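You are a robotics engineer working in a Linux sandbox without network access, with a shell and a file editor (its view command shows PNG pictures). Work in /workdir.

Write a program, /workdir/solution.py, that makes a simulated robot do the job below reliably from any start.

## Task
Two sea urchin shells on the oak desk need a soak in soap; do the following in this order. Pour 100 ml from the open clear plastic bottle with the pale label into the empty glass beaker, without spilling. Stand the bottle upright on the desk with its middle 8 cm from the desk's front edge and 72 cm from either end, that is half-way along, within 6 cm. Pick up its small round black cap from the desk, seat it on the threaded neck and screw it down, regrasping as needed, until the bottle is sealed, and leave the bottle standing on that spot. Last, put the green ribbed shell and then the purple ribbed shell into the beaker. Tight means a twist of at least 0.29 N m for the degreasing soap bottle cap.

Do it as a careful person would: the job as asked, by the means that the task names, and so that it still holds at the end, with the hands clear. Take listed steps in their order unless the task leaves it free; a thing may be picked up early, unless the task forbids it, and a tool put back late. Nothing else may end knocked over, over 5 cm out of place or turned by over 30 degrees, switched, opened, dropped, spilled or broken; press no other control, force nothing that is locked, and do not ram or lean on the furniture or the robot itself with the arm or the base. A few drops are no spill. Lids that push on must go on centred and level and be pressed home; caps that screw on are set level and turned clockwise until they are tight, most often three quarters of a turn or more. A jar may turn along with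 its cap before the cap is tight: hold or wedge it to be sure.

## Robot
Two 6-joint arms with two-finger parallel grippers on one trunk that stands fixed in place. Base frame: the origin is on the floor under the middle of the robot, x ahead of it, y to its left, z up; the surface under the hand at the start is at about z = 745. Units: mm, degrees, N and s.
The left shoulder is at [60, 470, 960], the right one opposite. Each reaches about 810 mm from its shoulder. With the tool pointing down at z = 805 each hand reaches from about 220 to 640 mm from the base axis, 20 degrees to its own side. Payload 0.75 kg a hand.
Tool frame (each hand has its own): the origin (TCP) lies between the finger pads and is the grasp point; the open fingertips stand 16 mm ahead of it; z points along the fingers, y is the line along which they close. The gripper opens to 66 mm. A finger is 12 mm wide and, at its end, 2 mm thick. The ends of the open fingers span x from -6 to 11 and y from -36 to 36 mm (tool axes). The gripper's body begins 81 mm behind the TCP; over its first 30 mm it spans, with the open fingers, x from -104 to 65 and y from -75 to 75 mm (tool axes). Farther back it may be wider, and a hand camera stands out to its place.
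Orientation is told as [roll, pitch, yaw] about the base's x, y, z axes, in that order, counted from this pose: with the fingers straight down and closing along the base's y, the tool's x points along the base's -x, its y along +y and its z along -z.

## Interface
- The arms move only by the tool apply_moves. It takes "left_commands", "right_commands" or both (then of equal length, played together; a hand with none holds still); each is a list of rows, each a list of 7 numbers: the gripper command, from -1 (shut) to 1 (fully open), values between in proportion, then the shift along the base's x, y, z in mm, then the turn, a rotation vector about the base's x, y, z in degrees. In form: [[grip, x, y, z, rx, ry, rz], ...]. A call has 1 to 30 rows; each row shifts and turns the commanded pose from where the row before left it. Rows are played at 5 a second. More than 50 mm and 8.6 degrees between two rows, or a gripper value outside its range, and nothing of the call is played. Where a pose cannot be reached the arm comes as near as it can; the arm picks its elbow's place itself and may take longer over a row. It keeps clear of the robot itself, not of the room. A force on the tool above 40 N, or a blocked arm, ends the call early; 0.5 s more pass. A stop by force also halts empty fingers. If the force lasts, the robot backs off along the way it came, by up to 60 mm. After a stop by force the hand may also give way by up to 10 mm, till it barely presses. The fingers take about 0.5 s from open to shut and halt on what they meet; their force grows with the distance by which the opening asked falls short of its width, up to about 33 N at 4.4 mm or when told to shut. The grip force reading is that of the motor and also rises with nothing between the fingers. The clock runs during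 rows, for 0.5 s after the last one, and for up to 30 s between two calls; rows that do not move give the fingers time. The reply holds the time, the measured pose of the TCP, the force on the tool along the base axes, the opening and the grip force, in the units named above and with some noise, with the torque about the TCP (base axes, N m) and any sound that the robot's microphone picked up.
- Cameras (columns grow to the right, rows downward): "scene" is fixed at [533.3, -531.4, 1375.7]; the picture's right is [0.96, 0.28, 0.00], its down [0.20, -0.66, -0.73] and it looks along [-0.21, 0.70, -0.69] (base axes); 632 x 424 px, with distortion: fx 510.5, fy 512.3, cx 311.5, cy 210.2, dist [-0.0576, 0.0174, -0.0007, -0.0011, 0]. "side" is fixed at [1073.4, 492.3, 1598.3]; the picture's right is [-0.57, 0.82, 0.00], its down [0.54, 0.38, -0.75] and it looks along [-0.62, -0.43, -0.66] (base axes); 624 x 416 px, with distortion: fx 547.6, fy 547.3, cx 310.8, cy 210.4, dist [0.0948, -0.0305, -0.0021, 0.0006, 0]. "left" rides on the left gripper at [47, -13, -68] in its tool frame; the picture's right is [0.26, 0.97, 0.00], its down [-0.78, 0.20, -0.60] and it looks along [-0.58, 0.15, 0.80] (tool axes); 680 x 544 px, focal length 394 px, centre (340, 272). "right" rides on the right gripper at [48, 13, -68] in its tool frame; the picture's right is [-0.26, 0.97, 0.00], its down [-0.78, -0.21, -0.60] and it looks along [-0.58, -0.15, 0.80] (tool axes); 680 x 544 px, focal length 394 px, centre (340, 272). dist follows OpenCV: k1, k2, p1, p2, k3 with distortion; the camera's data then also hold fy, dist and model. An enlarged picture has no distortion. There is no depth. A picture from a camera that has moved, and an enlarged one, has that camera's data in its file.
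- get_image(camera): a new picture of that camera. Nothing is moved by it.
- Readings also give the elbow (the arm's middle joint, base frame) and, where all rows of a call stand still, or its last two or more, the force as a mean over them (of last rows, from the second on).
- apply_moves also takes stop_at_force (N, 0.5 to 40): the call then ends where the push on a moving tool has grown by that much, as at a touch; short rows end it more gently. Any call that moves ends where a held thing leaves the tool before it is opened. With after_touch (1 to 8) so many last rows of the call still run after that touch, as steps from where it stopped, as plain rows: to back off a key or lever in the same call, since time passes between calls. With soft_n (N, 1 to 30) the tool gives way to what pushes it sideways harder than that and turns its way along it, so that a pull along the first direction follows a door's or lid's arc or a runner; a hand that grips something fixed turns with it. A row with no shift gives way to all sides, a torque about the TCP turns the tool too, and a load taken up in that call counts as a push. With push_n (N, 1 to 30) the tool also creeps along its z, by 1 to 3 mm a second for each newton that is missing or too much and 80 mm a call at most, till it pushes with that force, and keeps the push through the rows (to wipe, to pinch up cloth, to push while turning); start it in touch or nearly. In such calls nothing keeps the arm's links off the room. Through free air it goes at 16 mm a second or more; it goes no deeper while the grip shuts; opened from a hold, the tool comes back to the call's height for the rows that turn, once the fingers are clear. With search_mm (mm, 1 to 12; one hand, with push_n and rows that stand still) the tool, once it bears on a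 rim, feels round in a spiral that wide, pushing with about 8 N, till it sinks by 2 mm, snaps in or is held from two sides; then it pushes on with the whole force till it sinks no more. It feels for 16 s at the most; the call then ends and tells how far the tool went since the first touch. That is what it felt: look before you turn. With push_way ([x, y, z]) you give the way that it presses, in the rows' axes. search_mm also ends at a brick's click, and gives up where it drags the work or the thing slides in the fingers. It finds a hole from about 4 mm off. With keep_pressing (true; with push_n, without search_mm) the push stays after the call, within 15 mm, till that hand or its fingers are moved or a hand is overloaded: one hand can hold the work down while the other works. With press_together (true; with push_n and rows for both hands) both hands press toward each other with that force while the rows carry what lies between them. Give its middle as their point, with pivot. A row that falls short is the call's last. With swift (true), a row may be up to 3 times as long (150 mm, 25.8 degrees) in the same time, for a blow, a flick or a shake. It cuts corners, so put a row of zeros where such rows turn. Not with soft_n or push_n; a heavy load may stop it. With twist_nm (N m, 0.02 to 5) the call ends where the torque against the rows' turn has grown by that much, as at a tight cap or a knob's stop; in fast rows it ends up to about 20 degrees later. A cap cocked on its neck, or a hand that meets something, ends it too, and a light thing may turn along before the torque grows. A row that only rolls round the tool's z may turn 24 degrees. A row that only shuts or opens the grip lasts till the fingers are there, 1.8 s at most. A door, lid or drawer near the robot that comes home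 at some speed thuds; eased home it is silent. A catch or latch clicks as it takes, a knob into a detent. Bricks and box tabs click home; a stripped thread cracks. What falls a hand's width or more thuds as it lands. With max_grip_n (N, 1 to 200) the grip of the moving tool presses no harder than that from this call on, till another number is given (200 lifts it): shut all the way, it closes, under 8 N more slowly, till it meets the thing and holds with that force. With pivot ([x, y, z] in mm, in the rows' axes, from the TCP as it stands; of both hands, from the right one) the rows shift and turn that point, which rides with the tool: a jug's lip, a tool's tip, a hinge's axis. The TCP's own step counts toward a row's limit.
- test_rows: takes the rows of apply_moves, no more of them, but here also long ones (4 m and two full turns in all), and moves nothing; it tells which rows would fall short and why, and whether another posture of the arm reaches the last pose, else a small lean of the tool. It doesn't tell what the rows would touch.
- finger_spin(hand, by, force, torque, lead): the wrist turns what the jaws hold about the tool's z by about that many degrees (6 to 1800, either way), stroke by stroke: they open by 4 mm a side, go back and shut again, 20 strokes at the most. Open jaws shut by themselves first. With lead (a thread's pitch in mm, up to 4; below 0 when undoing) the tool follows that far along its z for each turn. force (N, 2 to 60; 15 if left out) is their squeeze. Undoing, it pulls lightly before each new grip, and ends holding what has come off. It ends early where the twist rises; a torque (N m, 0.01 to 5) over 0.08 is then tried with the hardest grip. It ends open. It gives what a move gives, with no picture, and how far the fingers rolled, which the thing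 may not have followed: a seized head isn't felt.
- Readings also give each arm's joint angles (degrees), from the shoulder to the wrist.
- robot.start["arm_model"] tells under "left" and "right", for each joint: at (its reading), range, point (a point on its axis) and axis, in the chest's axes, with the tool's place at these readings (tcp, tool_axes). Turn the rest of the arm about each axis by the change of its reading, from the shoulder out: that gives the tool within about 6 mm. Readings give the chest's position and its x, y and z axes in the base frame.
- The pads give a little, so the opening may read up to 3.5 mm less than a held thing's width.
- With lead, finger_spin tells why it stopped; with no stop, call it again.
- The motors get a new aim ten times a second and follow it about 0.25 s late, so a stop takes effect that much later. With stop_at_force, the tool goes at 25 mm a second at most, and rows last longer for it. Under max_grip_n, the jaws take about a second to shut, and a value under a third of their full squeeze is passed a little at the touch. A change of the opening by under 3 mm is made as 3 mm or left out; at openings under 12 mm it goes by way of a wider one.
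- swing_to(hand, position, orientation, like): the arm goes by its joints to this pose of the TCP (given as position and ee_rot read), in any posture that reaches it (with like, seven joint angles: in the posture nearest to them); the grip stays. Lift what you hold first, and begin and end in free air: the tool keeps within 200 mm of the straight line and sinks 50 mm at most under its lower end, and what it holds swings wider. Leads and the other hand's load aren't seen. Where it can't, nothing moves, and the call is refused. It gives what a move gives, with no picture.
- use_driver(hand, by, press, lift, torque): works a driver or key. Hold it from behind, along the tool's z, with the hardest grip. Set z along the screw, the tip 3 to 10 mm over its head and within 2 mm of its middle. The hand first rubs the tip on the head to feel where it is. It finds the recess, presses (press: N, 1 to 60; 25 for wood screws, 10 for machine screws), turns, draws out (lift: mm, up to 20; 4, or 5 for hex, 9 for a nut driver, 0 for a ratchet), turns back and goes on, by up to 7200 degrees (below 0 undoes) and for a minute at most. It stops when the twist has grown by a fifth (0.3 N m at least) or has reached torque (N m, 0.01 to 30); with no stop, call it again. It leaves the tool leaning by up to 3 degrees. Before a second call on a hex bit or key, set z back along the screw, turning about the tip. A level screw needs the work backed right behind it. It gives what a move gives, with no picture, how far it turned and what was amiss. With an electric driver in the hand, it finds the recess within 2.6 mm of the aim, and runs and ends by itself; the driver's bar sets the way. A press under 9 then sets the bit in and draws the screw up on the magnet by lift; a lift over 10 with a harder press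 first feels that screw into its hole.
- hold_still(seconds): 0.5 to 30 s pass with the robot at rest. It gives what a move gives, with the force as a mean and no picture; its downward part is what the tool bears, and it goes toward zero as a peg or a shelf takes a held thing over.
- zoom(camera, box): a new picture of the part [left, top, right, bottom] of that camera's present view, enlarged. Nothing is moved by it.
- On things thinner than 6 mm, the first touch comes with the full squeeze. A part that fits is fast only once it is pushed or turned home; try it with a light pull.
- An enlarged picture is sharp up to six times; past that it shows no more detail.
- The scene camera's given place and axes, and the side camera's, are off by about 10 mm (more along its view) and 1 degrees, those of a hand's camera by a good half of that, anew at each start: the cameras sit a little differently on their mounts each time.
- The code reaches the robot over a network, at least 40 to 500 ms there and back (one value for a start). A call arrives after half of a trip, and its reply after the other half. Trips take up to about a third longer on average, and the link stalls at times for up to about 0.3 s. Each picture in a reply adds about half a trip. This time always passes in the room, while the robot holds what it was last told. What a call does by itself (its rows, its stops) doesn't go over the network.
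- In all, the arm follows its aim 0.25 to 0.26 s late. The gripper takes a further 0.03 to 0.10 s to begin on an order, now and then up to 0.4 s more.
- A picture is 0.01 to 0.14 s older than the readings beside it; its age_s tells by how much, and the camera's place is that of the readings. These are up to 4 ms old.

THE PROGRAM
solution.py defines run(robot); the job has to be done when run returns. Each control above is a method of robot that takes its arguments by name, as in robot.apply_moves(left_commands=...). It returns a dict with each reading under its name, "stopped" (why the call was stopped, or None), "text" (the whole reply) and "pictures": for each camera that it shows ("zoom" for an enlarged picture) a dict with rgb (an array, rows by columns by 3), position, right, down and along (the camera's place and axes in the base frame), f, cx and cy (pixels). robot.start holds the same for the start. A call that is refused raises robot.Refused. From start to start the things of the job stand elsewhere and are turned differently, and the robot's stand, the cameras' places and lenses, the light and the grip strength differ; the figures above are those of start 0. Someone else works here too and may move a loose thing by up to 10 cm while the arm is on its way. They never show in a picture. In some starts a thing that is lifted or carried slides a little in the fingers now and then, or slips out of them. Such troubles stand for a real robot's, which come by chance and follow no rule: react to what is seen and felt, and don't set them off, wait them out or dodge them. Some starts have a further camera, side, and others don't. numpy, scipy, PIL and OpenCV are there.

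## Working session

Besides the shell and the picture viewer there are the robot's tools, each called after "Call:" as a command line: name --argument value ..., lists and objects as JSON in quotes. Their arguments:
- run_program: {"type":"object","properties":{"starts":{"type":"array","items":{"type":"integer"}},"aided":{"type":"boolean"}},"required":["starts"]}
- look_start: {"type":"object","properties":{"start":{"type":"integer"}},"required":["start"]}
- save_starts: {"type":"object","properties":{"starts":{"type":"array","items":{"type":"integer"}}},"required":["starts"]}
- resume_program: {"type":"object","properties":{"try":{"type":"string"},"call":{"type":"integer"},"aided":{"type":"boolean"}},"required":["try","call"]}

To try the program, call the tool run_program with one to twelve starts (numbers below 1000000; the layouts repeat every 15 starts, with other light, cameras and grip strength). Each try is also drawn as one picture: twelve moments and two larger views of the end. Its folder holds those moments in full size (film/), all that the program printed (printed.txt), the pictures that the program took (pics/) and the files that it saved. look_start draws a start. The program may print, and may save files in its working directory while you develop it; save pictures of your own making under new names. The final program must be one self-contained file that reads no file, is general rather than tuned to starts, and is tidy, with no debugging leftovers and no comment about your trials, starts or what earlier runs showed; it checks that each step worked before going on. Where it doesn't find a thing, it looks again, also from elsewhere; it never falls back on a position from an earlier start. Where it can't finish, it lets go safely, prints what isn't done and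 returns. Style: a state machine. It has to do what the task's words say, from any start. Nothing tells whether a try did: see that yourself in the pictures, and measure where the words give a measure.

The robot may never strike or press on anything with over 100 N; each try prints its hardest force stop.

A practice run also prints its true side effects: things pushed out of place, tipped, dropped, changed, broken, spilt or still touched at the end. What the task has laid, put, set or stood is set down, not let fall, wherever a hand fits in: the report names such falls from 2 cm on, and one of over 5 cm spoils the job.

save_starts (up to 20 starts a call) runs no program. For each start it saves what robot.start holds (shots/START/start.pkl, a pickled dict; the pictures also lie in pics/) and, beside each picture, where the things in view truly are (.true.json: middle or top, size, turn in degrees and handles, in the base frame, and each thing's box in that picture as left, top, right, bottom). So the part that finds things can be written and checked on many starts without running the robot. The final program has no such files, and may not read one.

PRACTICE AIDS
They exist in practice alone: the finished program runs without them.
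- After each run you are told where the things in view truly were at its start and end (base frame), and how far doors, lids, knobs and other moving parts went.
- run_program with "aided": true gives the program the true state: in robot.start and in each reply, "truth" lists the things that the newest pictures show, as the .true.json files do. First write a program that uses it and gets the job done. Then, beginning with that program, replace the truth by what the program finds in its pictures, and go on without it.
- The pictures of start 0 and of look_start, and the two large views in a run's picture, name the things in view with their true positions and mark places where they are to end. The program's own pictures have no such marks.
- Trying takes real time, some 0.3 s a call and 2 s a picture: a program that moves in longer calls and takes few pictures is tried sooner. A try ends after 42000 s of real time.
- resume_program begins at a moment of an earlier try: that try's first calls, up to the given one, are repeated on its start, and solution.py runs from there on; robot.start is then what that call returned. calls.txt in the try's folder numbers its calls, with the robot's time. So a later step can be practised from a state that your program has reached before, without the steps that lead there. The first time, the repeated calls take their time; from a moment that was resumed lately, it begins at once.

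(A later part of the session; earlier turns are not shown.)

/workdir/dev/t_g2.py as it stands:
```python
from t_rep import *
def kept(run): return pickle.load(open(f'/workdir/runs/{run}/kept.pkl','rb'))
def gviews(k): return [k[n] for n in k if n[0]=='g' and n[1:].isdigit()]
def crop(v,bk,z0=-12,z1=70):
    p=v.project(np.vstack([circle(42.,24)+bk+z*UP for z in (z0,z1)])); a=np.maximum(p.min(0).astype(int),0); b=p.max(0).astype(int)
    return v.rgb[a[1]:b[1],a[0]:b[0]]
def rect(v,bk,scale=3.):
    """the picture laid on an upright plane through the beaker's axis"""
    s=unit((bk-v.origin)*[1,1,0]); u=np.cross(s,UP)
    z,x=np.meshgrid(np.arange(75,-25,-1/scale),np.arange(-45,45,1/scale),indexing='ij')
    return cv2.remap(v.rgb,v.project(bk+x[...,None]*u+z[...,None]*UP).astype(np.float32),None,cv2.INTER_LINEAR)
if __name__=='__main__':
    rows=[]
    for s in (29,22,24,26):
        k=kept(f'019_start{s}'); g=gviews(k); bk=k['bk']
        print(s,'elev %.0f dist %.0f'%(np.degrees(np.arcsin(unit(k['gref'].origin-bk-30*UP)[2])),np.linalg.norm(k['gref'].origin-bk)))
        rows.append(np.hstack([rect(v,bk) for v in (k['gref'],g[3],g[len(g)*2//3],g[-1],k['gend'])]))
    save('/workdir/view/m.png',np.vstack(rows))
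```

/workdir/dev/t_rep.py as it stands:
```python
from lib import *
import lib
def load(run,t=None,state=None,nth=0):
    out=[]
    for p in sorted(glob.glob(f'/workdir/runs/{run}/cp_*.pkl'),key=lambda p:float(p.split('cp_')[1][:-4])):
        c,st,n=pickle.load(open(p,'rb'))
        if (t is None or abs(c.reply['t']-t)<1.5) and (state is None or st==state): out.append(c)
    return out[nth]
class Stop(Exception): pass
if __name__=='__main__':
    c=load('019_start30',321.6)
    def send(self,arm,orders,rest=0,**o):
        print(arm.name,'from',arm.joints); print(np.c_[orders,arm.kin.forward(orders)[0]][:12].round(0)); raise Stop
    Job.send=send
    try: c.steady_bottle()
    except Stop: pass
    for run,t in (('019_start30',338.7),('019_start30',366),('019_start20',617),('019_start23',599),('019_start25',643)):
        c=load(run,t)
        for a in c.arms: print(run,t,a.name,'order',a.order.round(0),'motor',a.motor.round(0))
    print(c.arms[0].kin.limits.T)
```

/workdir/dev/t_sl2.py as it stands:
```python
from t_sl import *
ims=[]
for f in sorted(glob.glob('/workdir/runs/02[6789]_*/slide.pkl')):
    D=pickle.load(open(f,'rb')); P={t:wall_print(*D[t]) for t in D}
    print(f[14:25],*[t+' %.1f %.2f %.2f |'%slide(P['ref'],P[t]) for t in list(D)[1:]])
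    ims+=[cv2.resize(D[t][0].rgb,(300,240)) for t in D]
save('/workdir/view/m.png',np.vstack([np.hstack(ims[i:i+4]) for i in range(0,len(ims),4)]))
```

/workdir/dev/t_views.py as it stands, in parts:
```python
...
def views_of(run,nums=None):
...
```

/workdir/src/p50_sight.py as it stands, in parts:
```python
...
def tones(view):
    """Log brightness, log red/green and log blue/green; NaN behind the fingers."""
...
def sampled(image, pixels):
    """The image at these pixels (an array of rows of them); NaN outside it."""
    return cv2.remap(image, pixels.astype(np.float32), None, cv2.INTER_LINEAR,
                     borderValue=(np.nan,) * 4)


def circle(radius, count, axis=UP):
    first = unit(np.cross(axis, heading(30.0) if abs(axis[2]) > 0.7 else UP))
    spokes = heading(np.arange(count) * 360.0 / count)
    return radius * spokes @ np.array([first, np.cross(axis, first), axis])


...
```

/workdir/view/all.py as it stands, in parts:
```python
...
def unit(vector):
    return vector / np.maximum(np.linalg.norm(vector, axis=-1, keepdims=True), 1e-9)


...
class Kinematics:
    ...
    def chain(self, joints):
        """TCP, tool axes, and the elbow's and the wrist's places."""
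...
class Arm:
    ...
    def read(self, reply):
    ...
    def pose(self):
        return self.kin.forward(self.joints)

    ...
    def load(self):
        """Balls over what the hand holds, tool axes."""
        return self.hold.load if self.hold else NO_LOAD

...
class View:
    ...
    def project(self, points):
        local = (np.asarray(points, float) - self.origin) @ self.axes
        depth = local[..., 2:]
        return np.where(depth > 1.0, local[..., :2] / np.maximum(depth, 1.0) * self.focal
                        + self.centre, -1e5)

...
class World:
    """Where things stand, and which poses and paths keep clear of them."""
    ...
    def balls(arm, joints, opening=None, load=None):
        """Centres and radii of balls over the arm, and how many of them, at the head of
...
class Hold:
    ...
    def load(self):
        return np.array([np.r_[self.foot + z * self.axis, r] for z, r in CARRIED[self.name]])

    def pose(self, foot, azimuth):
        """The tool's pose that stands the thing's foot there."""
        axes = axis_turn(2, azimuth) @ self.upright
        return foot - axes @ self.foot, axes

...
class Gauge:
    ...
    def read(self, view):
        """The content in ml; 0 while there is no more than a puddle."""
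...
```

View /workdir/view/m.png

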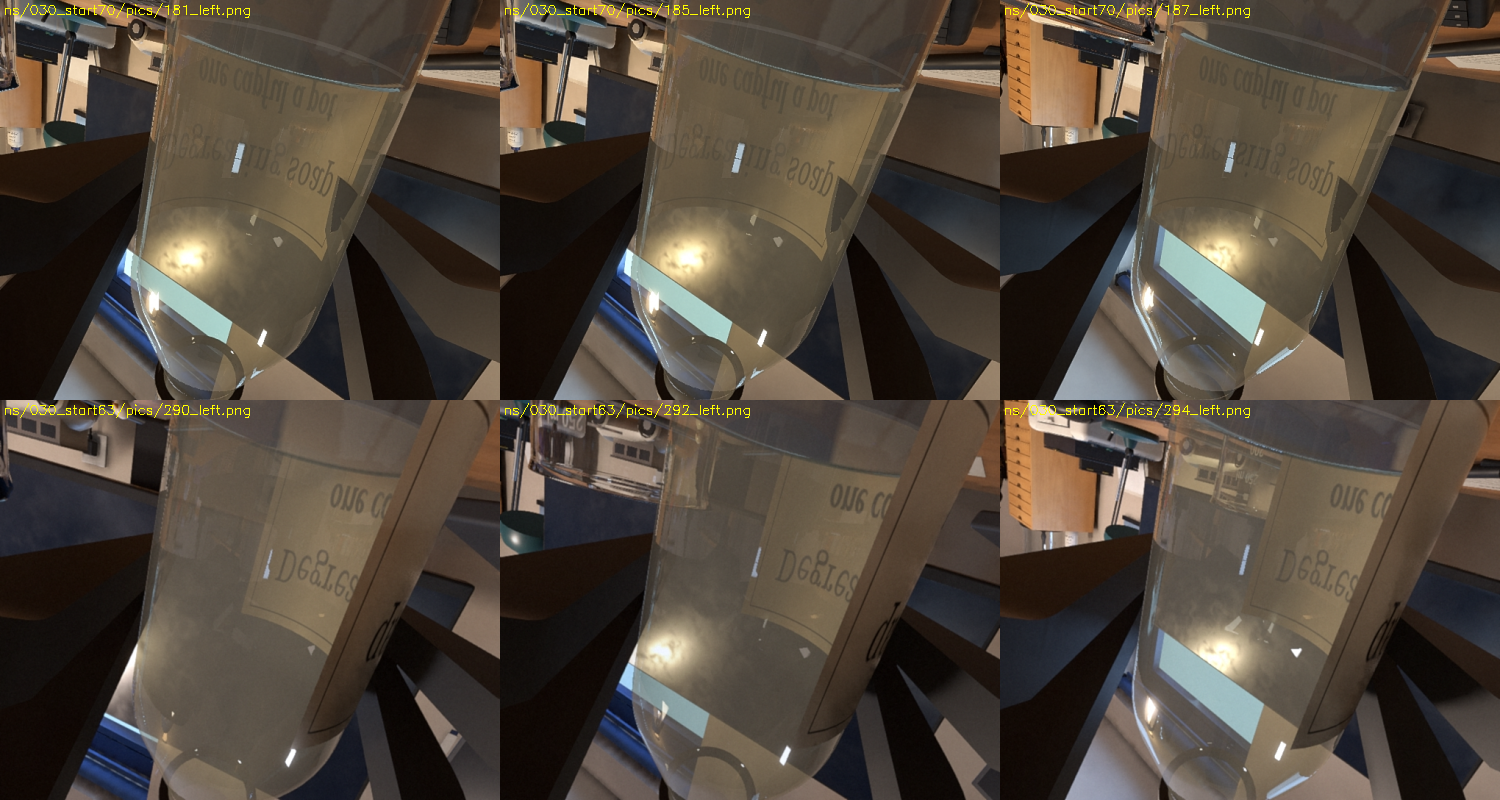

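```bash
cd /workdir; cat dev/t_sl.py; (cd dev; python t_sl2.py); grep -h "STOP" runs/02[0-9]_*/out.txt runs/030*/out.txt | grep -v force | head -20; cat src/p20_arm.py
```

```text
from t_g2 import *
G=int(os.environ.get('G',3)); PW=float(os.environ.get('PW',2)); SC=eval(os.environ.get('SC','(0.2,0.08,0.08)')); SM=float(os.environ.get('SM',1.5))
def wall_print(view, pose, hold, off=0):
    local = circle(29.5, 120, hold.axis)
    local = np.roll(local, 15-np.argmax(local @ view.arm.camera),axis=0)[:30]
    pts = hold.foot + (off+np.arange(30.0, 98.0, 0.5))[:, None, None] * hold.axis + local
    view.tones=None
    wall = sampled(tones(view), view.project(pose[0] + pts @ pose[1].T))
    e = np.nan_to_num(np.tanh((wall[3:] - wall[:-3]) / SC))
    e = ndimage.gaussian_filter(e,(SM,G,0))
    e = e - ndimage.gaussian_filter1d(e,10,axis=0)
    e = e*np.abs(e)**(PW-1)
    return e/np.linalg.norm(e)
def slide(a,b):
    sh=np.arange(-14,80)
    c=np.array([np.sum(np.roll(a,-s,axis=0)*b) for s in sh])
    near=np.abs(sh)<=14
    return sh[c.argmax()]/2, c[near].max(), c[~near].max()
if __name__=='__main__':
    U=[]
    for r in sorted(glob.glob('/workdir/runs/02[1234]_*')):
        r=os.path.basename(r)
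        try: k=kept(r); k['owncarried']
        except Exception: continue
        P=[wall_print(k['own'+t],k['hold'+t][1],k['hold'+t][0]) for t in('lifted','carried','poured') if 'own'+t in k]
        print(r[9:],'%.0f %.2f %.2f'%slide(P[0],P[1]),end=' | ')
        if len(P)>2: U.append('%.0f %.2f %.2f'%slide(P[1],P[2]))
    print('\npoured',' | '.join(U))
    k=kept('024_start68'); v=k['ownlifted']; h,pose=k['holdlifted']; P={}
    for n in (90,96,160,166,232,236,295,299):
        v.rgb=cv2.imread(f'/workdir/runs/024_start68/pics/{n:03d}_left.png')[...,::-1].copy(); P[n]=wall_print(v,pose,h)
    for a,b in((232,90),(232,160),(295,160),(295,166),(232,236),(295,299),(232,295)): print(a,b,'%.1f %.2f %.2f'%slide(P[a],P[b]),end=' | ')
026_start59 lift 0.5 0.90 0.07 | slid12 12.0 0.10 0.41 | slid28 26.0 0.02 0.32 |
027_start60 lift 0.5 0.64 0.24 | slid12 12.0 0.01 0.47 | slid28 27.5 0.14 0.47 |
028_start62 lift 3.0 0.49 0.19 | slid12 1.0 0.55 0.28 | slid28 37.5 0.12 0.31 |
029_start66 lift 0.5 0.86 0.11 | slid12 13.0 0.10 0.63 | slid28 29.0 0.07 0.19 |
STOP stopped in row 14 (left hand): the held thing left the tool; [-18.79  34.13  68.82  -2.01  74.77  -2.17] [-21.3   38.95  66.57 -13.8   66.3    8.5 ]
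STOP stopped in row 7 (left hand): the held thing left the tool;  [-18.63  36.73  68.15  -1.88  74.63  -2.18] [-30.45  43.18  61.08  -1.78  72.79  -2.3 ]
STOP it did not follow its orders [ -2.68  10.24 161.61  63.71 -59.69  11.13] [ -2.39 -18.62 162.72  84.21 -43.55  98.3 ]
STOP it did not follow its orders [-12.32 -20.97 148.87  44.36 -10.1   97.05] [-21.32  -6.97 147.21   0.4  -17.39 135.5 ]

# ---------------------------------------------------------------------------
# Arms and cameras
# ---------------------------------------------------------------------------

NO_LOAD = np.zeros((0, 4))
BEST_SIGHT = np.array([18.0, 0.0, 16.0])    # the hand's camera looks past this, tool axes


class Setback(Exception):
    """A step did not work; the state machine decides how to go on."""


class Missing(Setback):
    """A thing is not where it was thought to be."""

    def __init__(self, name, how="is no longer where it was"):
        super().__init__(f"the {name} {how}")
        self.name = name


class BadHold(Setback):
    """A held thing has slid, or its hold does not serve: it has to be gripped anew."""


class Arm:
    """What is known of one arm: its readings, its calibration and its last order.

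    The joints are soft and sticky, so each order leads the wanted angle by the joint's
    sag and friction. What that estimate misses is learnt from the readings."""

    SAG = np.array([0.0, 0.13, 0.075, 0.4, 0.3, 0.0])           # degrees per N m
    STICK = np.array([0.10, 0.45, 0.38, 0.13, 0.18, 0.14])      # degrees
    STICK_PER_LOAD = np.array([0.0, 0.055, 0.0, 0.0, 0.0, 0.0])
    MOST_EXTRA_LEAD = 1.5

    def __init__(self, name, start):
        self.name = name
        self.side = 1.0 if name == "left" else -1.0
        self.kin = Kinematics(start["arm_model"][name], np.array(start["chest position"]))
        self.zero = np.zeros(6)             # true joint angles less the readings
        self.mount = np.zeros(6)            # the camera's true shift and turn, tool axes
        self.grip = 1.0
        self.hold = None                    # how a held thing sits in the fingers
        self.home = self.kin.inverse(np.array([300.0, self.side * 480.0, 1100.0]), TOOL_DOWN)
        self.way = np.ones(6)               # which way each joint last moved
        self.extra_lead = np.zeros((2, 6))  # learnt, for moving down and up
        self.read(start)
        self.resync()
        place, axes = self.pose
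        self.read_camera = (start["pictures"][name]["position"] - place) @ axes

    def read(self, reply):
        self.read_place = np.array(reply[self.name + "_position"], float)
        self.width = reply[self.name + "_width"]
        self.force = np.array(reply.get(self.name + "_mean force", reply[self.name + "_force"]))
        self.moment = np.array(reply[self.name + "_moment"])
        motor = self.kin.from_reading(reply[self.name + "_joint angles"])
        places = self.kin.forward(motor + np.vstack([np.zeros(6), 0.1 * np.eye(6)]))[0]
        slopes = (places[1:] - places[0]).T / 0.1
        self.motor = motor + np.linalg.pinv(slopes) @ (self.read_place - places[0])

    def resync(self):
        """Takes up the order anew after the robot has changed it by itself."""
        self.order = self.motor - self.SAG * self.kin.weight_torques(self.motor)

    @property
    def joints(self):
        return self.motor + self.zero

    @property
    def pose(self):
        return self.kin.forward(self.joints)

    @property
    def load(self):
        """Balls over what the hand holds, tool axes."""
        return self.hold.load if self.hold else NO_LOAD

    @property
    def camera(self):
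        """The camera's place in tool axes."""
        return self.read_camera + self.mount[:3]

    def solve(self, place, axes):
        """Joints for this pose in the arm's present posture."""
        return self.kin.inverse(place, axes, np.sign(self.joints[4]))

    def lead(self, motor, way):
        weight = self.kin.weight_torques(motor)
        stick = self.STICK + self.STICK_PER_LOAD * np.abs(weight)
        return way * stick - self.SAG * weight + np.where(way > 0, *self.extra_lead[::-1])

    def orders_along(self, path):
        """The orders that make the joints follow a path of true angles."""
        orders, last = [], self.motor
        for motor in np.asarray(path) - self.zero:
            moves = np.abs(motor - last) > 0.03
            self.way = np.where(moves, np.sign(motor - last), self.way)
            last = np.where(moves, motor, last)
            orders.append(motor + self.lead(motor, self.way))
        return np.array(orders)

    def learn(self):
        """Called at rest in free air: keeps what the last lead lacked."""
        missed = self.order - self.motor - self.lead(self.motor, self.way)
        self.extra_lead[(self.way > 0).astype(int), np.arange(6)] += 0.8 * missed
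        self.extra_lead = self.extra_lead.clip(-self.MOST_EXTRA_LEAD, self.MOST_EXTRA_LEAD)

    @property
    def astray(self):
        """Whether the tool is far from where its order should have taken it."""
        sagged = self.order + self.SAG * self.kin.weight_torques(self.motor)
        places, axes = self.kin.forward(np.array([sagged, self.motor]))
        return np.linalg.norm(places[1] - places[0]) > 60.0 or to_turned(axes)[0] > 12.0

    def playable(self, orders):
        """These orders, with more put between them where a step is too long for a row."""
        chain = np.vstack([self.order, orders])
        places, axes = self.kin.forward(chain)
        sizes = np.maximum(np.linalg.norm(np.diff(places, axis=0), axis=1) / 46.0,
                           to_turned(axes) / 8.2)
        return np.vstack([np.linspace(a, b, int(size) + 2)[1:]
                          for a, b, size in zip(chain, chain[1:], sizes)])

    def rows(self, orders):
        """Rows of apply_moves that lead from the last order through these."""
        places, axes = self.kin.forward(np.vstack([self.order, orders]))
        turns = to_rotvec(axes[1:] @ flipped(axes[:-1]))
        grips = np.full((len(orders), 1), self.grip)
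        return np.hstack([grips, np.diff(places, axis=0), turns]).tolist()

    def true_camera(self, motor, origin, axes, errors=None):
        """Where the hand's camera truly is, given its place as read (also for stacks)."""
        zero, mount = (self.zero, self.mount) if errors is None else (errors[:6], errors[6:])
        read_place, read_axes = self.kin.forward(motor)
        place, tool = self.kin.forward(motor + zero)
        offset = np.einsum("...ji,...j->...i", read_axes, origin - read_place) + mount[:3]
        return (place + np.einsum("...ij,...j->...i", tool, offset),
                tool @ from_rotvec(mount[3:]) @ flipped(read_axes) @ axes)


class View:
    """One picture with its pinhole camera."""

    def __init__(self, picture, arm=None):
        self.rgb = np.ascontiguousarray(picture["rgb"])
        self.focal = np.array([picture["f"], picture.get("fy", picture["f"])], float)
        self.centre = np.array([picture["cx"], picture["cy"]]) - 0.5
        if np.any(picture.get("dist", 0.0)):
            matrix = np.vstack([np.column_stack([np.diag(self.focal), self.centre]), UP])
            self.rgb = cv2.undistort(self.rgb, matrix, np.array(picture["dist"], float))
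        axes = np.column_stack([picture["right"], picture["down"], picture["along"]])
        self.read_origin = np.array(picture["position"], float)
        self.read_axes = Rotation.from_matrix(axes).as_matrix()
        self.arm = arm
        if arm:
            self.motor, self.width = arm.motor, arm.width
        self.place()

    def place(self):
        """Sets the camera's pose from the arm's present calibration."""
        self.origin, self.axes, self.tones = self.read_origin, self.read_axes, None
        if self.arm:
            self.origin, self.axes = self.arm.true_camera(self.motor, self.origin, self.axes)

    def project(self, points):
        local = (np.asarray(points, float) - self.origin) @ self.axes
        depth = local[..., 2:]
        return np.where(depth > 1.0, local[..., :2] / np.maximum(depth, 1.0) * self.focal
                        + self.centre, -1e5)

    def local_rays(self, pixels):
        flat = (np.asarray(pixels, float) - self.centre) / self.focal
        return unit(np.concatenate([flat, np.ones_like(flat[..., :1])], axis=-1))
```

```bash
cd /workdir/dev; grep -n "def tones" -A16 ../src/p50_sight.py; cat > t_sl3.py <<'EOF'
from t_g2 import *
import json
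def prints(view, pose, hold, PW=2, SC=(0.4,0.08,0.08), G=6, mask=False, top=98.):
    local = circle(29.5, 120, hold.axis)
    local = np.roll(local, 15-np.argmax(local @ view.arm.camera),axis=0)[:30]
    pts = hold.foot + (np.arange(30.0, top, 0.5))[:, None, None] * hold.axis + local
    view.tones=None
    px=view.project(pose[0] + pts @ pose[1].T)
    wall = sampled(tones(view), px)
    if mask:
        glare=cv2.dilate((view.rgb.max(axis=2)>mask).astype(np.float32),np.ones((15,15)))
        g=sampled(np.dstack([glare]*3),px)
        wall=np.where(g>0,np.nan,wall)
    e = np.nan_to_num(np.tanh((wall[3:] - wall[:-3]) / SC))
    e = ndimage.gaussian_filter(e,(1.5,G,0))
    e = e - ndimage.gaussian_filter1d(e,10,axis=0)
    e = e*np.abs(e)**(PW-1)
    return e/np.linalg.norm(e)
def slide(a,b):
    sh=np.arange(-14,80)
    c=np.array([np.sum(np.roll(a,-s,axis=0)*b) for s in sh])
    near=np.abs(sh)<=14
    return c[near].max(), c[~near].max()
neg=[];pos=[]
for r in sorted(glob.glob('/workdir/runs/030_*')):
    k=kept(os.path.basename(r)); v=k['ownpoured']; h,pose=k['holdpoured']; name=v.arm.name
    seq=[]
    for f in sorted(glob.glob(f'{r}/pics/*_{name}.png')):
        j=json.load(open(f[:-3]+'json'))
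        seq.append((int(os.path.basename(f)[:3]),f,np.array(j['along'])[2],j['position'][2]))
    print(r[-7:],[(n,round(a,2),int(z)) for n,f,a,z in seq if a>0.0])
EOF
python t_sl3.py
```

```text
25:def tones(view):
26-    """Log brightness, log red/green and log blue/green; NaN behind the fingers."""
27-    if view.tones is None:
28-        logs = np.log(cv2.GaussianBlur(view.rgb.astype(np.float32), (0, 0), 0.7) + 8.0)
29-        red, green, blue = np.moveaxis(logs, -1, 0)
30-        view.tones = np.dstack([0.4 * red + 0.45 * green + 0.15 * blue, red - green, blue - green])
31-        view.tones[~unhidden(view)] = np.nan
32-    return view.tones
33-
34-
35-def sampled(image, pixels):
36-    """The image at these pixels (an array of rows of them); NaN outside it."""
37-    return cv2.remap(image, pixels.astype(np.float32), None, cv2.INTER_LINEAR,
38-                     borderValue=(np.nan,) * 4)
39-
40-
41-def circle(radius, count, axis=UP):
start57 [(77, np.float64(0.31), 802), (87, np.float64(0.3), 798), (94, np.float64(0.31), 786), (96, np.float64(0.31), 815), (97, np.float64(0.31), 815), (100, np.float64(0.3), 834), (102, np.float64(0.3), 836), (105, np.float64(0.3), 836), (107, np.float64(0.3), 835), (109, np.float64(0.29), 814), (111, np.float64(0.31), 817), (121, np.float64(0.2), 837), (179, np.float64(0.32), 820), (183, np.float64(0.32), 820), (186, np.float64(0.32), 843), (188, np.float64(0.32), 843), (190, np.float64(0.32), 842), (192, np.float64(0.32), 842), (194, np.float64(0.32), 842), (196, np.float64(0.32), 842), (199, np.float64(0.31), 813), (229, np.float64(0.42), 792), (232, np.float64(0.42), 789)]
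start59 [(84, np.float64(0.34), 806), (86, np.float64(0.35), 802), (92, np.float64(0.34), 788), (94, np.float64(0.34), 819), (96, np.float64(0.34), 819), (99, np.float64(0.33), 889), (101, np.float64(0.33), 896), (104, np.float64(0.34), 896), (106, np.float64(0.35), 896), (108, np.float64(0.33), 894), (110, np.float64(0.33), 893), (113, np.float64(0.34), 893), (115, np.float64(0.33), 879), (117, np.float64(0.34), 820), (124, np.float64(0.35), 821), (132, np.float64(0.26), 840), (196, np.float64(0.35), 822), (200, np.float64(0.35), 822), (202, np.float64(0.35), 843), (204, np.float64(0.36), 844), (206, np.float64(0.35), 843), (209, np.float64(0.35), 844), (211, np.float64(0.35), 815)]
start63 [(77, np.float64(0.35), 813), (80, np.float64(0.35), 807), (92, np.float64(0.35), 794), (94, np.float64(0.34), 822), (95, np.float64(0.34), 822), (98, np.float64(0.34), 828), (101, np.float64(0.34), 826), (103, np.float64(0.34), 825), (105, np.float64(0.34), 825), (109, np.float64(0.36), 827), (174, np.float64(0.34), 824), (177, np.float64(0.35), 826), (205, np.float64(0.35), 825), (206, np.float64(0.35), 825), (216, np.float64(0.25), 845), (283, np.float64(0.36), 827), (290, np.float64(0.36), 827), (292, np.float64(0.36), 830), (294, np.float64(0.36), 830), (323, np.float64(0.24), 827), (331, np.float64(0.23), 820), (335, np.float64(0.24), 803), (338, np.float64(0.23), 832), (339, np.float64(0.23), 832), (341, np.float64(0.23), 832), (343, np.float64(0.24), 836), (345, np.float64(0.22), 832), (347, np.float64(0.23), 826)]
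start68 [(75, np.float64(0.32), 810), (79, np.float64(0.31), 803), (86, np.float64(0.32), 793), (88, np.float64(0.31), 822), (89, np.float64(0.31), 822), (93, np.float64(0.3), 847), (95, np.float64(0.31), 847), (97, np.float64(0.31), 848), (99, np.float64(0.31), 849), (102, np.float64(0.32), 849), (104, np.float64(0.32), 848), (106, np.float64(0.31), 825), (109, np.float64(0.32), 829), (124, np.float64(0.24), 841), (189, np.float64(0.32), 830), (193, np.float64(0.32), 830), (196, np.float64(0.32), 851), (198, np.float64(0.32), 852), (228, np.float64(0.2), 825), (231, np.float64(0.2), 817), (239, np.float64(0.2), 799), (241, np.float64(0.2), 829), (242, np.float64(0.2), 829), (244, np.float64(0.2), 829), (247, np.float64(0.2), 832), (249, np.float64(0.2), 826)]
start69 [(79, np.float64(0.31), 804), (85, np.float64(0.3), 797), (90, np.float64(0.3), 782), (92, np.float64(0.29), 811), (93, np.float64(0.29), 811), (97, np.float64(0.28), 837), (99, np.float64(0.29), 838), (101, np.float64(0.29), 839), (103, np.float64(0.29), 837), (106, np.float64(0.28), 836), (108, np.float64(0.29), 835), (110, np.float64(0.28), 813), (112, np.float64(0.3), 816), (125, np.float64(0.18), 838), (196, np.float64(0.29), 818), (201, np.float64(0.29), 818), (204, np.float64(0.3), 839), (206, np.float64(0.29), 841), (208, np.float64(0.3), 841), (210, np.float64(0.3), 839), (212, np.float64(0.3), 839), (214, np.float64(0.3), 811)]
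start70 [(76, np.float64(0.32), 806), (80, np.float64(0.32), 800), (85, np.float64(0.32), 789), (87, np.float64(0.3), 818), (88, np.float64(0.3), 818), (91, np.float64(0.3), 893), (94, np.float64(0.3), 897), (96, np.float64(0.3), 897), (98, np.float64(0.31), 897), (100, np.float64(0.31), 898), (103, np.float64(0.32), 891), (105, np.float64(0.31), 822), (108, np.float64(0.32), 823), (119, np.float64(0.19), 842), (181, np.float64(0.33), 826), (185, np.float64(0.33), 826), (187, np.float64(0.33), 848), (245, np.float64(0.2), 825), (247, np.float64(0.21), 815), (251, np.float64(0.2), 797), (253, np.float64(0.19), 827), (254, np.float64(0.19), 827), (256, np.float64(0.19), 827), (258, np.float64(0.2), 823)]
start71 [(81, np.float64(0.24), 827), (86, np.float64(0.24), 818), (92, np.float64(0.24), 801), (94, np.float64(0.25), 830), (95, np.float64(0.25), 830), (99, np.float64(0.23), 832), (101, np.float64(0.23), 831), (103, np.float64(0.23), 832), (105, np.float64(0.24), 835), (118, np.float64(0.24), 848), (190, np.float64(0.24), 837), (194, np.float64(0.24), 837), (197, np.float64(0.24), 839), (199, np.float64(0.24), 838), (201, np.float64(0.24), 837), (203, np.float64(0.24), 837), (205, np.float64(0.23), 828), (232, np.float64(0.46), 800), (235, np.float64(0.45), 796)]
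start72 [(79, np.float64(0.31), 802), (86, np.float64(0.31), 799), (98, np.float64(0.31), 785), (100, np.float64(0.3), 812), (101, np.float64(0.3), 812), (105, np.float64(0.28), 832), (107, np.float64(0.29), 834), (109, np.float64(0.29), 833), (111, np.float64(0.3), 833), (114, np.float64(0.29), 811), (117, np.float64(0.31), 817), (131, np.float64(0.2), 839), (205, np.float64(0.32), 821), (210, np.float64(0.32), 821), (212, np.float64(0.31), 843), (214, np.float64(0.31), 841), (216, np.float64(0.31), 842), (219, np.float64(0.32), 844), (221, np.float64(0.32), 845), (223, np.float64(0.32), 844), (225, np.float64(0.31), 813), (253, np.float64(0.42), 792), (256, np.float64(0.42), 788)]
```

```bash
cd /workdir/dev; python - <<'EOF'
import re
s=open('t_sl3.py').read()
s=s[:s.index('neg=[]')]+'''
R={57:((94,111),(179,199)),59:((92,124),(196,211)),63:((92,206),(283,294)),68:((86,109),(189,198)),69:((90,112),(196,214)),70:((85,108),(181,187)),71:((92,105),(190,205)),72:((98,117),(205,225))}
groups=[]
for s,rs in R.items():
    r=f'/workdir/runs/030_start{s}'; k=kept(os.path.basename(r)); v=k['ownpoured']; h,pose=k['holdpoured']
    for a,b in rs:
        fs=[f for f in sorted(glob.glob(r+'/pics/*_left.png')) if a<=int(os.path.basename(f)[:3])<=b]
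        groups.append((v,pose,h,[cv2.imread(f)[...,::-1].copy() for f in fs]))
Ds=[pickle.load(open(f,'rb')) for f in sorted(glob.glob('/workdir/runs/02[6789]_*/slide.pkl'))]
def test(**kw):
    neg=[];pos=[]
    for v,pose,h,ims in groups:
        P=[]
        for im in ims: v.rgb=im; P.append(prints(v,pose,h,**kw))
        neg+=[slide(a,b) for a,b in zip(P,P[1:])]+[slide(a,b) for a,b in zip(P,P[2:])]
    for D in Ds:
        P={t:prints(*D[t],**kw) for t in D}
        neg.append(slide(P['ref'],P['lift'])); pos+=[slide(P['ref'],P[t]) for t in('slid12','slid28')]
    neg=np.array(neg);pos=np.array(pos)
    for nm,f in(('diff',lambda x:x[:,1]-x[:,0]),('2x',lambda x:x[:,1]-2*x[:,0])):
        print(kw,nm,len(neg),np.sort(f(neg))[-6:].round(2),f(pos).round(2))
test(); test(mask=170); test(PW=1); test(PW=1,mask=170); test(PW=1.5,mask=170); test(top=88.); test(PW=1,SC=(0.15,0.05,0.05),G=2)
'''
open('t_sl3.py','w').write(s)
EOF
python t_sl3.py
```

```text
{} diff 142 [-0.02  0.09  0.1   0.14  0.15  0.16] [ 0.33  0.29  0.71  0.64 -0.07  0.37  0.77  0.21]
{} 2x 142 [-0.19 -0.13 -0.11 -0.04  0.02  0.03] [ 0.17  0.21  0.67  0.56 -0.5   0.26  0.75  0.07]
{'mask': 170} diff 142 [-0.17 -0.08 -0.02  0.    0.19  0.25] [0.15 0.22 0.56 0.67 0.46 0.62 0.2  0.01]
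{'mask': 170} 2x 142 [-0.44 -0.38 -0.36 -0.11  0.01  0.09] [-0.08  0.11  0.53  0.61  0.31  0.53  0.07 -0.12]
{'PW': 1} diff 142 [-0.01 -0.    0.    0.04  0.05  0.08] [ 0.18  0.09  0.44  0.35 -0.16  0.16  0.41  0.23]
{'PW': 1} 2x 142 [-0.23 -0.21 -0.16 -0.11 -0.1  -0.02] [-0.01 -0.05  0.33  0.2  -0.6  -0.    0.29  0.11]
{'PW': 1, 'mask': 170} diff 142 [-0.11 -0.05 -0.04 -0.04 -0.03  0.1 ] [ 0.05  0.11  0.42  0.35  0.11  0.37 -0.06  0.09]
{'PW': 1, 'mask': 170} 2x 142 [-0.4  -0.26 -0.24 -0.23 -0.23 -0.05] [-0.19 -0.02  0.35  0.15 -0.16  0.26 -0.3  -0.07]
{'PW': 1.5, 'mask': 170} diff 142 [-0.13 -0.11 -0.1  -0.02  0.08  0.17] [0.12 0.22 0.53 0.55 0.3  0.52 0.11 0.06]
{'PW': 1.5, 'mask': 170} 2x 142 [-0.45 -0.39 -0.37 -0.16 -0.14 -0.  ] [-0.12  0.13  0.48  0.42  0.1   0.41 -0.05 -0.08]
{'top': 88.0} diff 142 [-0.1  -0.08 -0.07 -0.05 -0.01  0.13] [0.37 0.33 0.82 0.76 0.05 0.44 0.06 0.02]
{'top': 88.0} 2x 142 [-0.4  -0.36 -0.3  -0.23 -0.16 -0.07] [ 0.18  0.24  0.79  0.74 -0.33  0.33  0.   -0.11]
{'PW': 1, 'SC': (0.15, 0.05, 0.05), 'G': 2} diff 142 [-0.1  -0.09 -0.06 -0.02 -0.02  0.01] [ 0.13  0.11  0.26  0.17 -0.23 -0.02  0.07  0.11]
{'PW': 1, 'SC': (0.15, 0.05, 0.05), 'G': 2} 2x 142 [-0.3  -0.3  -0.21 -0.15 -0.11 -0.1 ] [-0.03  0.03  0.17  0.02 -0.66 -0.22 -0.19  0.01]
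```

```bash
cd /workdir/dev; cat ../src/p10_geom.py | sed -n 60,163p; cat > t_el.py <<'EOF'
from t_views import *
import sys
for r in sorted(glob.glob('/workdir/runs/030_*'))+sorted(glob.glob('/workdir/runs/024_*')):
    r=os.path.basename(r)
    c,V=views_of(r)
    q=np.array([v.motor for v in V.values()]); n=np.array(list(V))
    o=np.argsort(-q[:,2])[:3]
    print(r,*[f'{n[i]}:{q[i].round().astype(int)}' for i in o])
print(c.arms[0].kin.limits)
EOF
python t_el.py; sed -n 180,206p ../runs/030_start70/calls.txt
```

```text
def joint_distance(a, b):
    return np.linalg.norm((a - b) * [1.0, 1.0, 0.8, 0.5, 0.5, 0.3], axis=-1)


def tool_axes(azimuth, dip, roll=0.0):
    """Axes of a tool that points towards azimuth, dip below level, rolled about its z."""
    return axis_turn(2, azimuth) @ axis_turn(1, dip - 90.0) @ TOOL_DOWN @ axis_turn(2, roll)


def resampled(rows, along, stations):
    """The rows, which lie at the places along, interpolated at the stations."""
    return np.column_stack([np.interp(stations, along, column) for column in rows.T])


def grid(*values):
    """Every combination of the given values, as one flat array for each."""
    return [part.ravel() for part in np.meshgrid(*map(np.float64, values), indexing="ij")]


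class Kinematics:
    """Closed-form kinematics of one arm. Joint vectors have six angles, counted the
    same way round on both arms; all methods also take stacks of them."""

    USED = [0, 1, 3, 4, 5, 6]               # of the seven joint readings
    FLANGE = np.array([[0.0, 0.0, 1.0], [0.0, 1.0, 0.0], [-1.0, 0.0, 0.0]])

    def __init__(self, model, chest):
        points = np.array(model["point"]) + chest
        self.shoulder, elbow, wrist = points[1], points[3], points[5]
        mirror = np.sign(model["axis"][0][2])
        self.signs = np.array([mirror, 1.0, 1.0, mirror, 1.0, mirror])
        self.limits = np.sort(np.array(model["range"])[self.USED] * self.signs[:, None])
        self.upper_arm = np.linalg.norm(elbow - self.shoulder)
        self.forearm = np.linalg.norm(wrist - elbow)
        self.hand = np.linalg.norm(np.array(model["tcp"]) + chest - wrist)
        lean = np.degrees(np.arccos((elbow - self.shoulder)[2] / self.upper_arm))
        ahead = (elbow - self.shoulder) @ heading(mirror * model["at"][0])
        self.crank = np.copysign(lean, ahead) - model["at"][1]

    def from_reading(self, angles):
        return np.array(angles, float)[self.USED] * self.signs

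    def to_reading(self, joints):
        return np.insert(joints * self.signs, 2, 0.0).tolist()

    def chain(self, joints):
        """TCP, tool axes, and the elbow's and the wrist's places."""
        joints = np.moveaxis(np.asarray(joints, float), -1, 0)
        waist = axis_turn(2, joints[0])
        upper = waist @ axis_turn(1, joints[1] + self.crank)
        fore = waist @ axis_turn(1, joints[1] + joints[2] - 90.0)
        elbow = self.shoulder + self.upper_arm * upper[..., 2]
        wrist = elbow + self.forearm * fore[..., 0]
        axes = (fore @ axis_turn(0, joints[3]) @ axis_turn(1, joints[4])
                @ axis_turn(0, joints[5]) @ self.FLANGE)
        return wrist + self.hand * axes[..., 2], axes, elbow, wrist

    def forward(self, joints):
        return self.chain(joints)[:2]

    def inverse(self, place, axes, bend=1.0):
        """Elbow-up joints (NaN out of reach); bend is the sign of the wrist's bend."""
        span = place - self.hand * axes[..., 2] - self.shoulder
        out, far = np.hypot(span[..., 0], span[..., 1]), np.linalg.norm(span, axis=-1)
        a, b = self.upper_arm, self.forearm
        with np.errstate(invalid="ignore"):
            at_shoulder = np.degrees(np.arccos((a * a + far * far - b * b) / (2 * a * far)))
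            at_elbow = np.degrees(np.arccos((a * a + b * b - far * far) / (2 * a * b)))
        waist = bearing(span)
        shoulder = np.degrees(np.arctan2(out, span[..., 2])) - at_shoulder - self.crank
        elbow = 180.0 - at_elbow + self.crank
        fore = axis_turn(2, waist) @ axis_turn(1, shoulder + elbow - 90.0)
        rest = flipped(fore) @ axes @ self.FLANGE.T
        roll = np.arctan2(bend * rest[..., 1, 0], -bend * rest[..., 2, 0])
        pitch = bend * np.arccos(np.clip(rest[..., 0, 0], -1.0, 1.0))
        spin = np.arctan2(bend * rest[..., 0, 1], bend * rest[..., 0, 2])
        return np.stack([waist, shoulder, elbow, *np.degrees([roll, pitch, spin])], axis=-1)

    def straight(self, poses, bend):
        """Closely spaced joints on the straight lines through these (place, axes)."""
        parts = []
        for (start, start_axes), (end, end_axes) in zip(poses, poses[1:]):
            turn = to_rotvec(end_axes @ start_axes.T)
            count = int(max(np.linalg.norm(end - start), 2.0 * np.linalg.norm(turn)) / 6.0) + 2
            share = np.linspace(0.0, 1.0, count)[1:, None]
            parts.append(self.inverse(start + share * (end - start),
                                      from_rotvec(share * turn) @ start_axes, bend))
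        return np.vstack(parts)

    def weight_torques(self, joints):
        """Rough torque (N m) that the arm's own weight puts on each joint."""
        _, axes, elbow, wrist = self.chain(joints)
        hinge = heading(joints[0] + 90.0)
        along = unit(wrist - elbow)
        spindles = [UP, hinge, hinge, along, from_rotvec(along * joints[3]) @ hinge, axes[:, 2]]
        pivots = [self.shoulder, self.shoulder, elbow, wrist, wrist, wrist]
        masses = [(0.0, self.shoulder), (0.8, 0.32 * self.shoulder + 0.68 * elbow),
                  (0.8, 0.65 * elbow + 0.35 * wrist), (0.3, 0.16 * elbow + 0.84 * wrist),
                  (0.4, wrist + 47.0 * axes[:, 2]), (0.85, wrist + axes @ [-20.0, 0.0, 115.0])]
        return np.array([sum(-9.81e-3 * kg * np.cross(at - pivots[j], UP) @ spindles[j]
                             for kg, at in masses[j:]) for j in range(6)])

030_start57 77:[  46   33  134  170   60 -178] 87:[  46   34  130  170   57 -178] 190:[  32   29  123  171   45 -176]
030_start59 106:[ -15   -5  167 -131   62  164] 108:[  -7   -2  163 -130   61  162] 104:[ -30    2  156 -136   58  163]
030_start63 323:[  -1   20  160 -140   68  180] 331:[  -4   23  157 -142   67  179] 77:[ -25   30  156 -165   81 -180]
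030_start68 97:[ -15   16  159 -166   69  176] 99:[  -5   17  155 -159   66  174] 95:[ -29   19  150 -176   61  176]
030_start69 101:[ -25   22  144 -167   57  178] 103:[ -17   22  142 -161   56  176] 208:[ -13   22  141 -155   56  174]
030_start70 245:[  -4   20  158 -119   65 -180] 247:[  -9   23  156 -124   66 -179] 304:[-13   0 156 -98  19 131]
030_start71 232:[  39   37  140  147   80 -175] 81:[  61   24  139 -128   58  169] 235:[  41   38  136  149   77 -174]
030_start72 79:[  45   32  135  169   60 -178] 86:[  46   34  131  170   57 -178] 216:[  32   28  124  170   45 -177]
024_start57 79:[  46   32  134  170   59 -178] 154:[  50   27  134 -180   46  180] 160:[  50   29  130 -180   45  180]
024_start58 75:[ -34   30  151 -172   72 -178] 84:[ -35   31  146 -173   69 -179] 91:[ -37   29  139 -175   58  180]
024_start59 85:[ -34   32  137 -128   68  169] 223:[-29  13 137   0  21   5] 220:[-29   4 137   0  31   6]
024_start60 17:[-63  -7 116  30  61 -75] 46:[ 63  -7 115 -30  61  75] 52:[ 18  -3 114  37  59 -84]
024_start61 73:[ -45   31  140 -169   67  174] 80:[ -46   33  135 -169   65  173] 104:[  -7   35  134  175   78 -107]
024_start62 75:[ -52   37  119  178   51 -175] 44:[ 63  -8 116 -31  61  75] 17:[-63  -8 116  30  62 -76]
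024_start63 76:[ -32   30  157 -177   82  179] 80:[ -32   31  153 -177   80  179] 86:[ -32   27  145 -177   67  179]
024_start64 74:[   0   32  136 -108   73  169] 78:[  -3   34  134 -111   71  168] 85:[ -11   31  130 -116   67  163]
024_start65 84:[ -44   31  139 -158   68  178] 86:[ -45   34  134 -159   66  178] 110:[ -13   37  129  173   75 -100]
024_start66 77:[  42   31  138 -177   65  176] 80:[  42   33  134 -177   63  177] 90:[  42   33  126 -178   54  177]
024_start67 75:[ -11   30  156 -143   79 -179] 84:[ -16   31  153 -148   77  179] 90:[ -22   26  146 -151   68  173]
024_start68 217:[-40  30 143 178  66 178] 76:[-40  30 143 179  66 178] 281:[-40  23 142 178  52 178]
[[-175.  175.]
 [-104.   70.]
 [   2.  178.]
 [-175.  175.]
 [-105.  126.]
 [-175.  175.]]
180 290.3 s apply_moves
181 292.9 s apply_moves
182 294.0 s hold_still
183 299.0 s apply_moves
184 305.8 s apply_moves
185 308.0 s apply_moves
186 308.1 s get_image
187 311.2 s apply_moves
188 312.0 s swing_to
189 313.4 s apply_moves
190 314.6 s apply_moves
191 316.4 s apply_moves
192 317.8 s apply_moves
193 320.1 s apply_moves
194 320.9 s swing_to
195 322.2 s apply_moves
196 324.2 s apply_moves
197 325.1 s swing_to
198 326.0 s swing_to
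199 326.9 s swing_to
200 328.4 s apply_moves
201 329.3 s swing_to
202 330.2 s swing_to
203 336.1 s apply_moves
204 337.1 s hold_still
205 342.6 s apply_moves
206 346.2 s apply_moves
```

```bash
cd /workdir/dev; cat > t_el.py <<'EOF'
from t_views import *
import sys
def selfgap(arm,q):
    c,r,tips=World.balls(arm,q,66.,NO_LOAD); c=c[...,:-12,:]; r=r[:-12]
    el=arm.kin.chain(q)[2]; sh=arm.kin.shoulder; d=unit(el-sh)[...,None,:]
    t=((c-sh)*d).sum(-1,keepdims=True).clip(-120,arm.kin.upper_arm)
    g=np.linalg.norm(c-sh-t*d,axis=-1)-r
    return g.min(-1), g.argmin(-1)-tips
out=[]
for r in sorted(glob.glob('/workdir/runs/030_*'))+sorted(glob.glob('/workdir/runs/024_*')):
    r=os.path.basename(r)
    c,V=views_of(r)
    for n,v in V.items():
        g,i=selfgap(v.arm,v.motor); out.append((round(g),int(i),r,n,v.motor.round()))
for o in sorted(out,key=lambda o:o[0])[:12]: print(o)
a=c.arms[0]; print(a.kin.upper_arm,a.kin.forearm,a.kin.hand,a.kin.crank)
for q in ([-2.39,-18.62,162.72,84.21,-43.55,98.3],[-2.68,10.24,161.61,63.71,-59.69,11.13],[-12.32,-20.97,148.87,44.36,-10.1,97.05]): print(selfgap(a,np.array(q)))
qs=np.linspace([-2.39,-18.62,162.72,84.21,-43.55,98.3],[-2.68,10.24,161.61,63.71,-59.69,11.13],10); print(selfgap(a,qs))
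c,V=views_of('030_start70',(216,)); print(V[216].motor)
EOF
python t_el.py; cat ../runs/030_start70/printed.txt
```

```text
(83, 7, '030_start59', 106, array([ -15.,   -5.,  167., -131.,   62.,  164.]))
(100, 7, '030_start59', 108, array([  -7.,   -2.,  163., -130.,   61.,  162.]))
(114, 7, '030_start63', 323, array([  -1.,   20.,  160., -140.,   68.,  180.]))
(117, 7, '030_start68', 97, array([ -15.,   16.,  159., -166.,   69.,  176.]))
(121, 7, '030_start70', 245, array([  -4.,   20.,  158., -119.,   65., -180.]))
(127, 7, '024_start63', 76, array([ -32.,   30.,  157., -177.,   82.,  179.]))
(128, 7, '030_start63', 331, array([  -4.,   23.,  157., -142.,   67.,  179.]))
(129, 7, '030_start63', 77, array([ -25.,   30.,  156., -165.,   81., -180.]))
(131, 7, '030_start70', 247, array([  -9.,   23.,  156., -124.,   66., -179.]))
(131, 7, '024_start67', 75, array([ -11.,   30.,  156., -143.,   79., -179.]))
(132, 7, '030_start59', 104, array([ -30.,    2.,  156., -136.,   58.,  163.]))
(132, 7, '030_start70', 304, array([-13.,  -0., 156., -98.,  19., 131.]))
305.8104641767512 299.98314952676924 199.8120366744706 11.228987830760868
(np.float64(92.33393870544201), np.int64(8))
(np.float64(106.1513769042748), np.int64(7))
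(np.float64(159.97864043199627), np.int64(7))
(array([ 92.33,  98.74, 102.23, 102.79, 103.35, 103.92, 104.48, 105.03, 105.59, 106.15]), array([8, 8, 7, 7, 7, 7, 7, 7, 7, 7]))
[ -6.9  -20.51 153.87 -84.24  44.02 -30.44]
Poured 107 ml.
Setback in stand_bottle: the bottle has slid in the fingers
Setback in take_bottle: the left arm was stopped: it did not follow its orders
Setback in take_bottle: the left arm was stopped: it did not follow its orders
Setback in take_shell: the purple shell is no longer where it was
The job is done.
```

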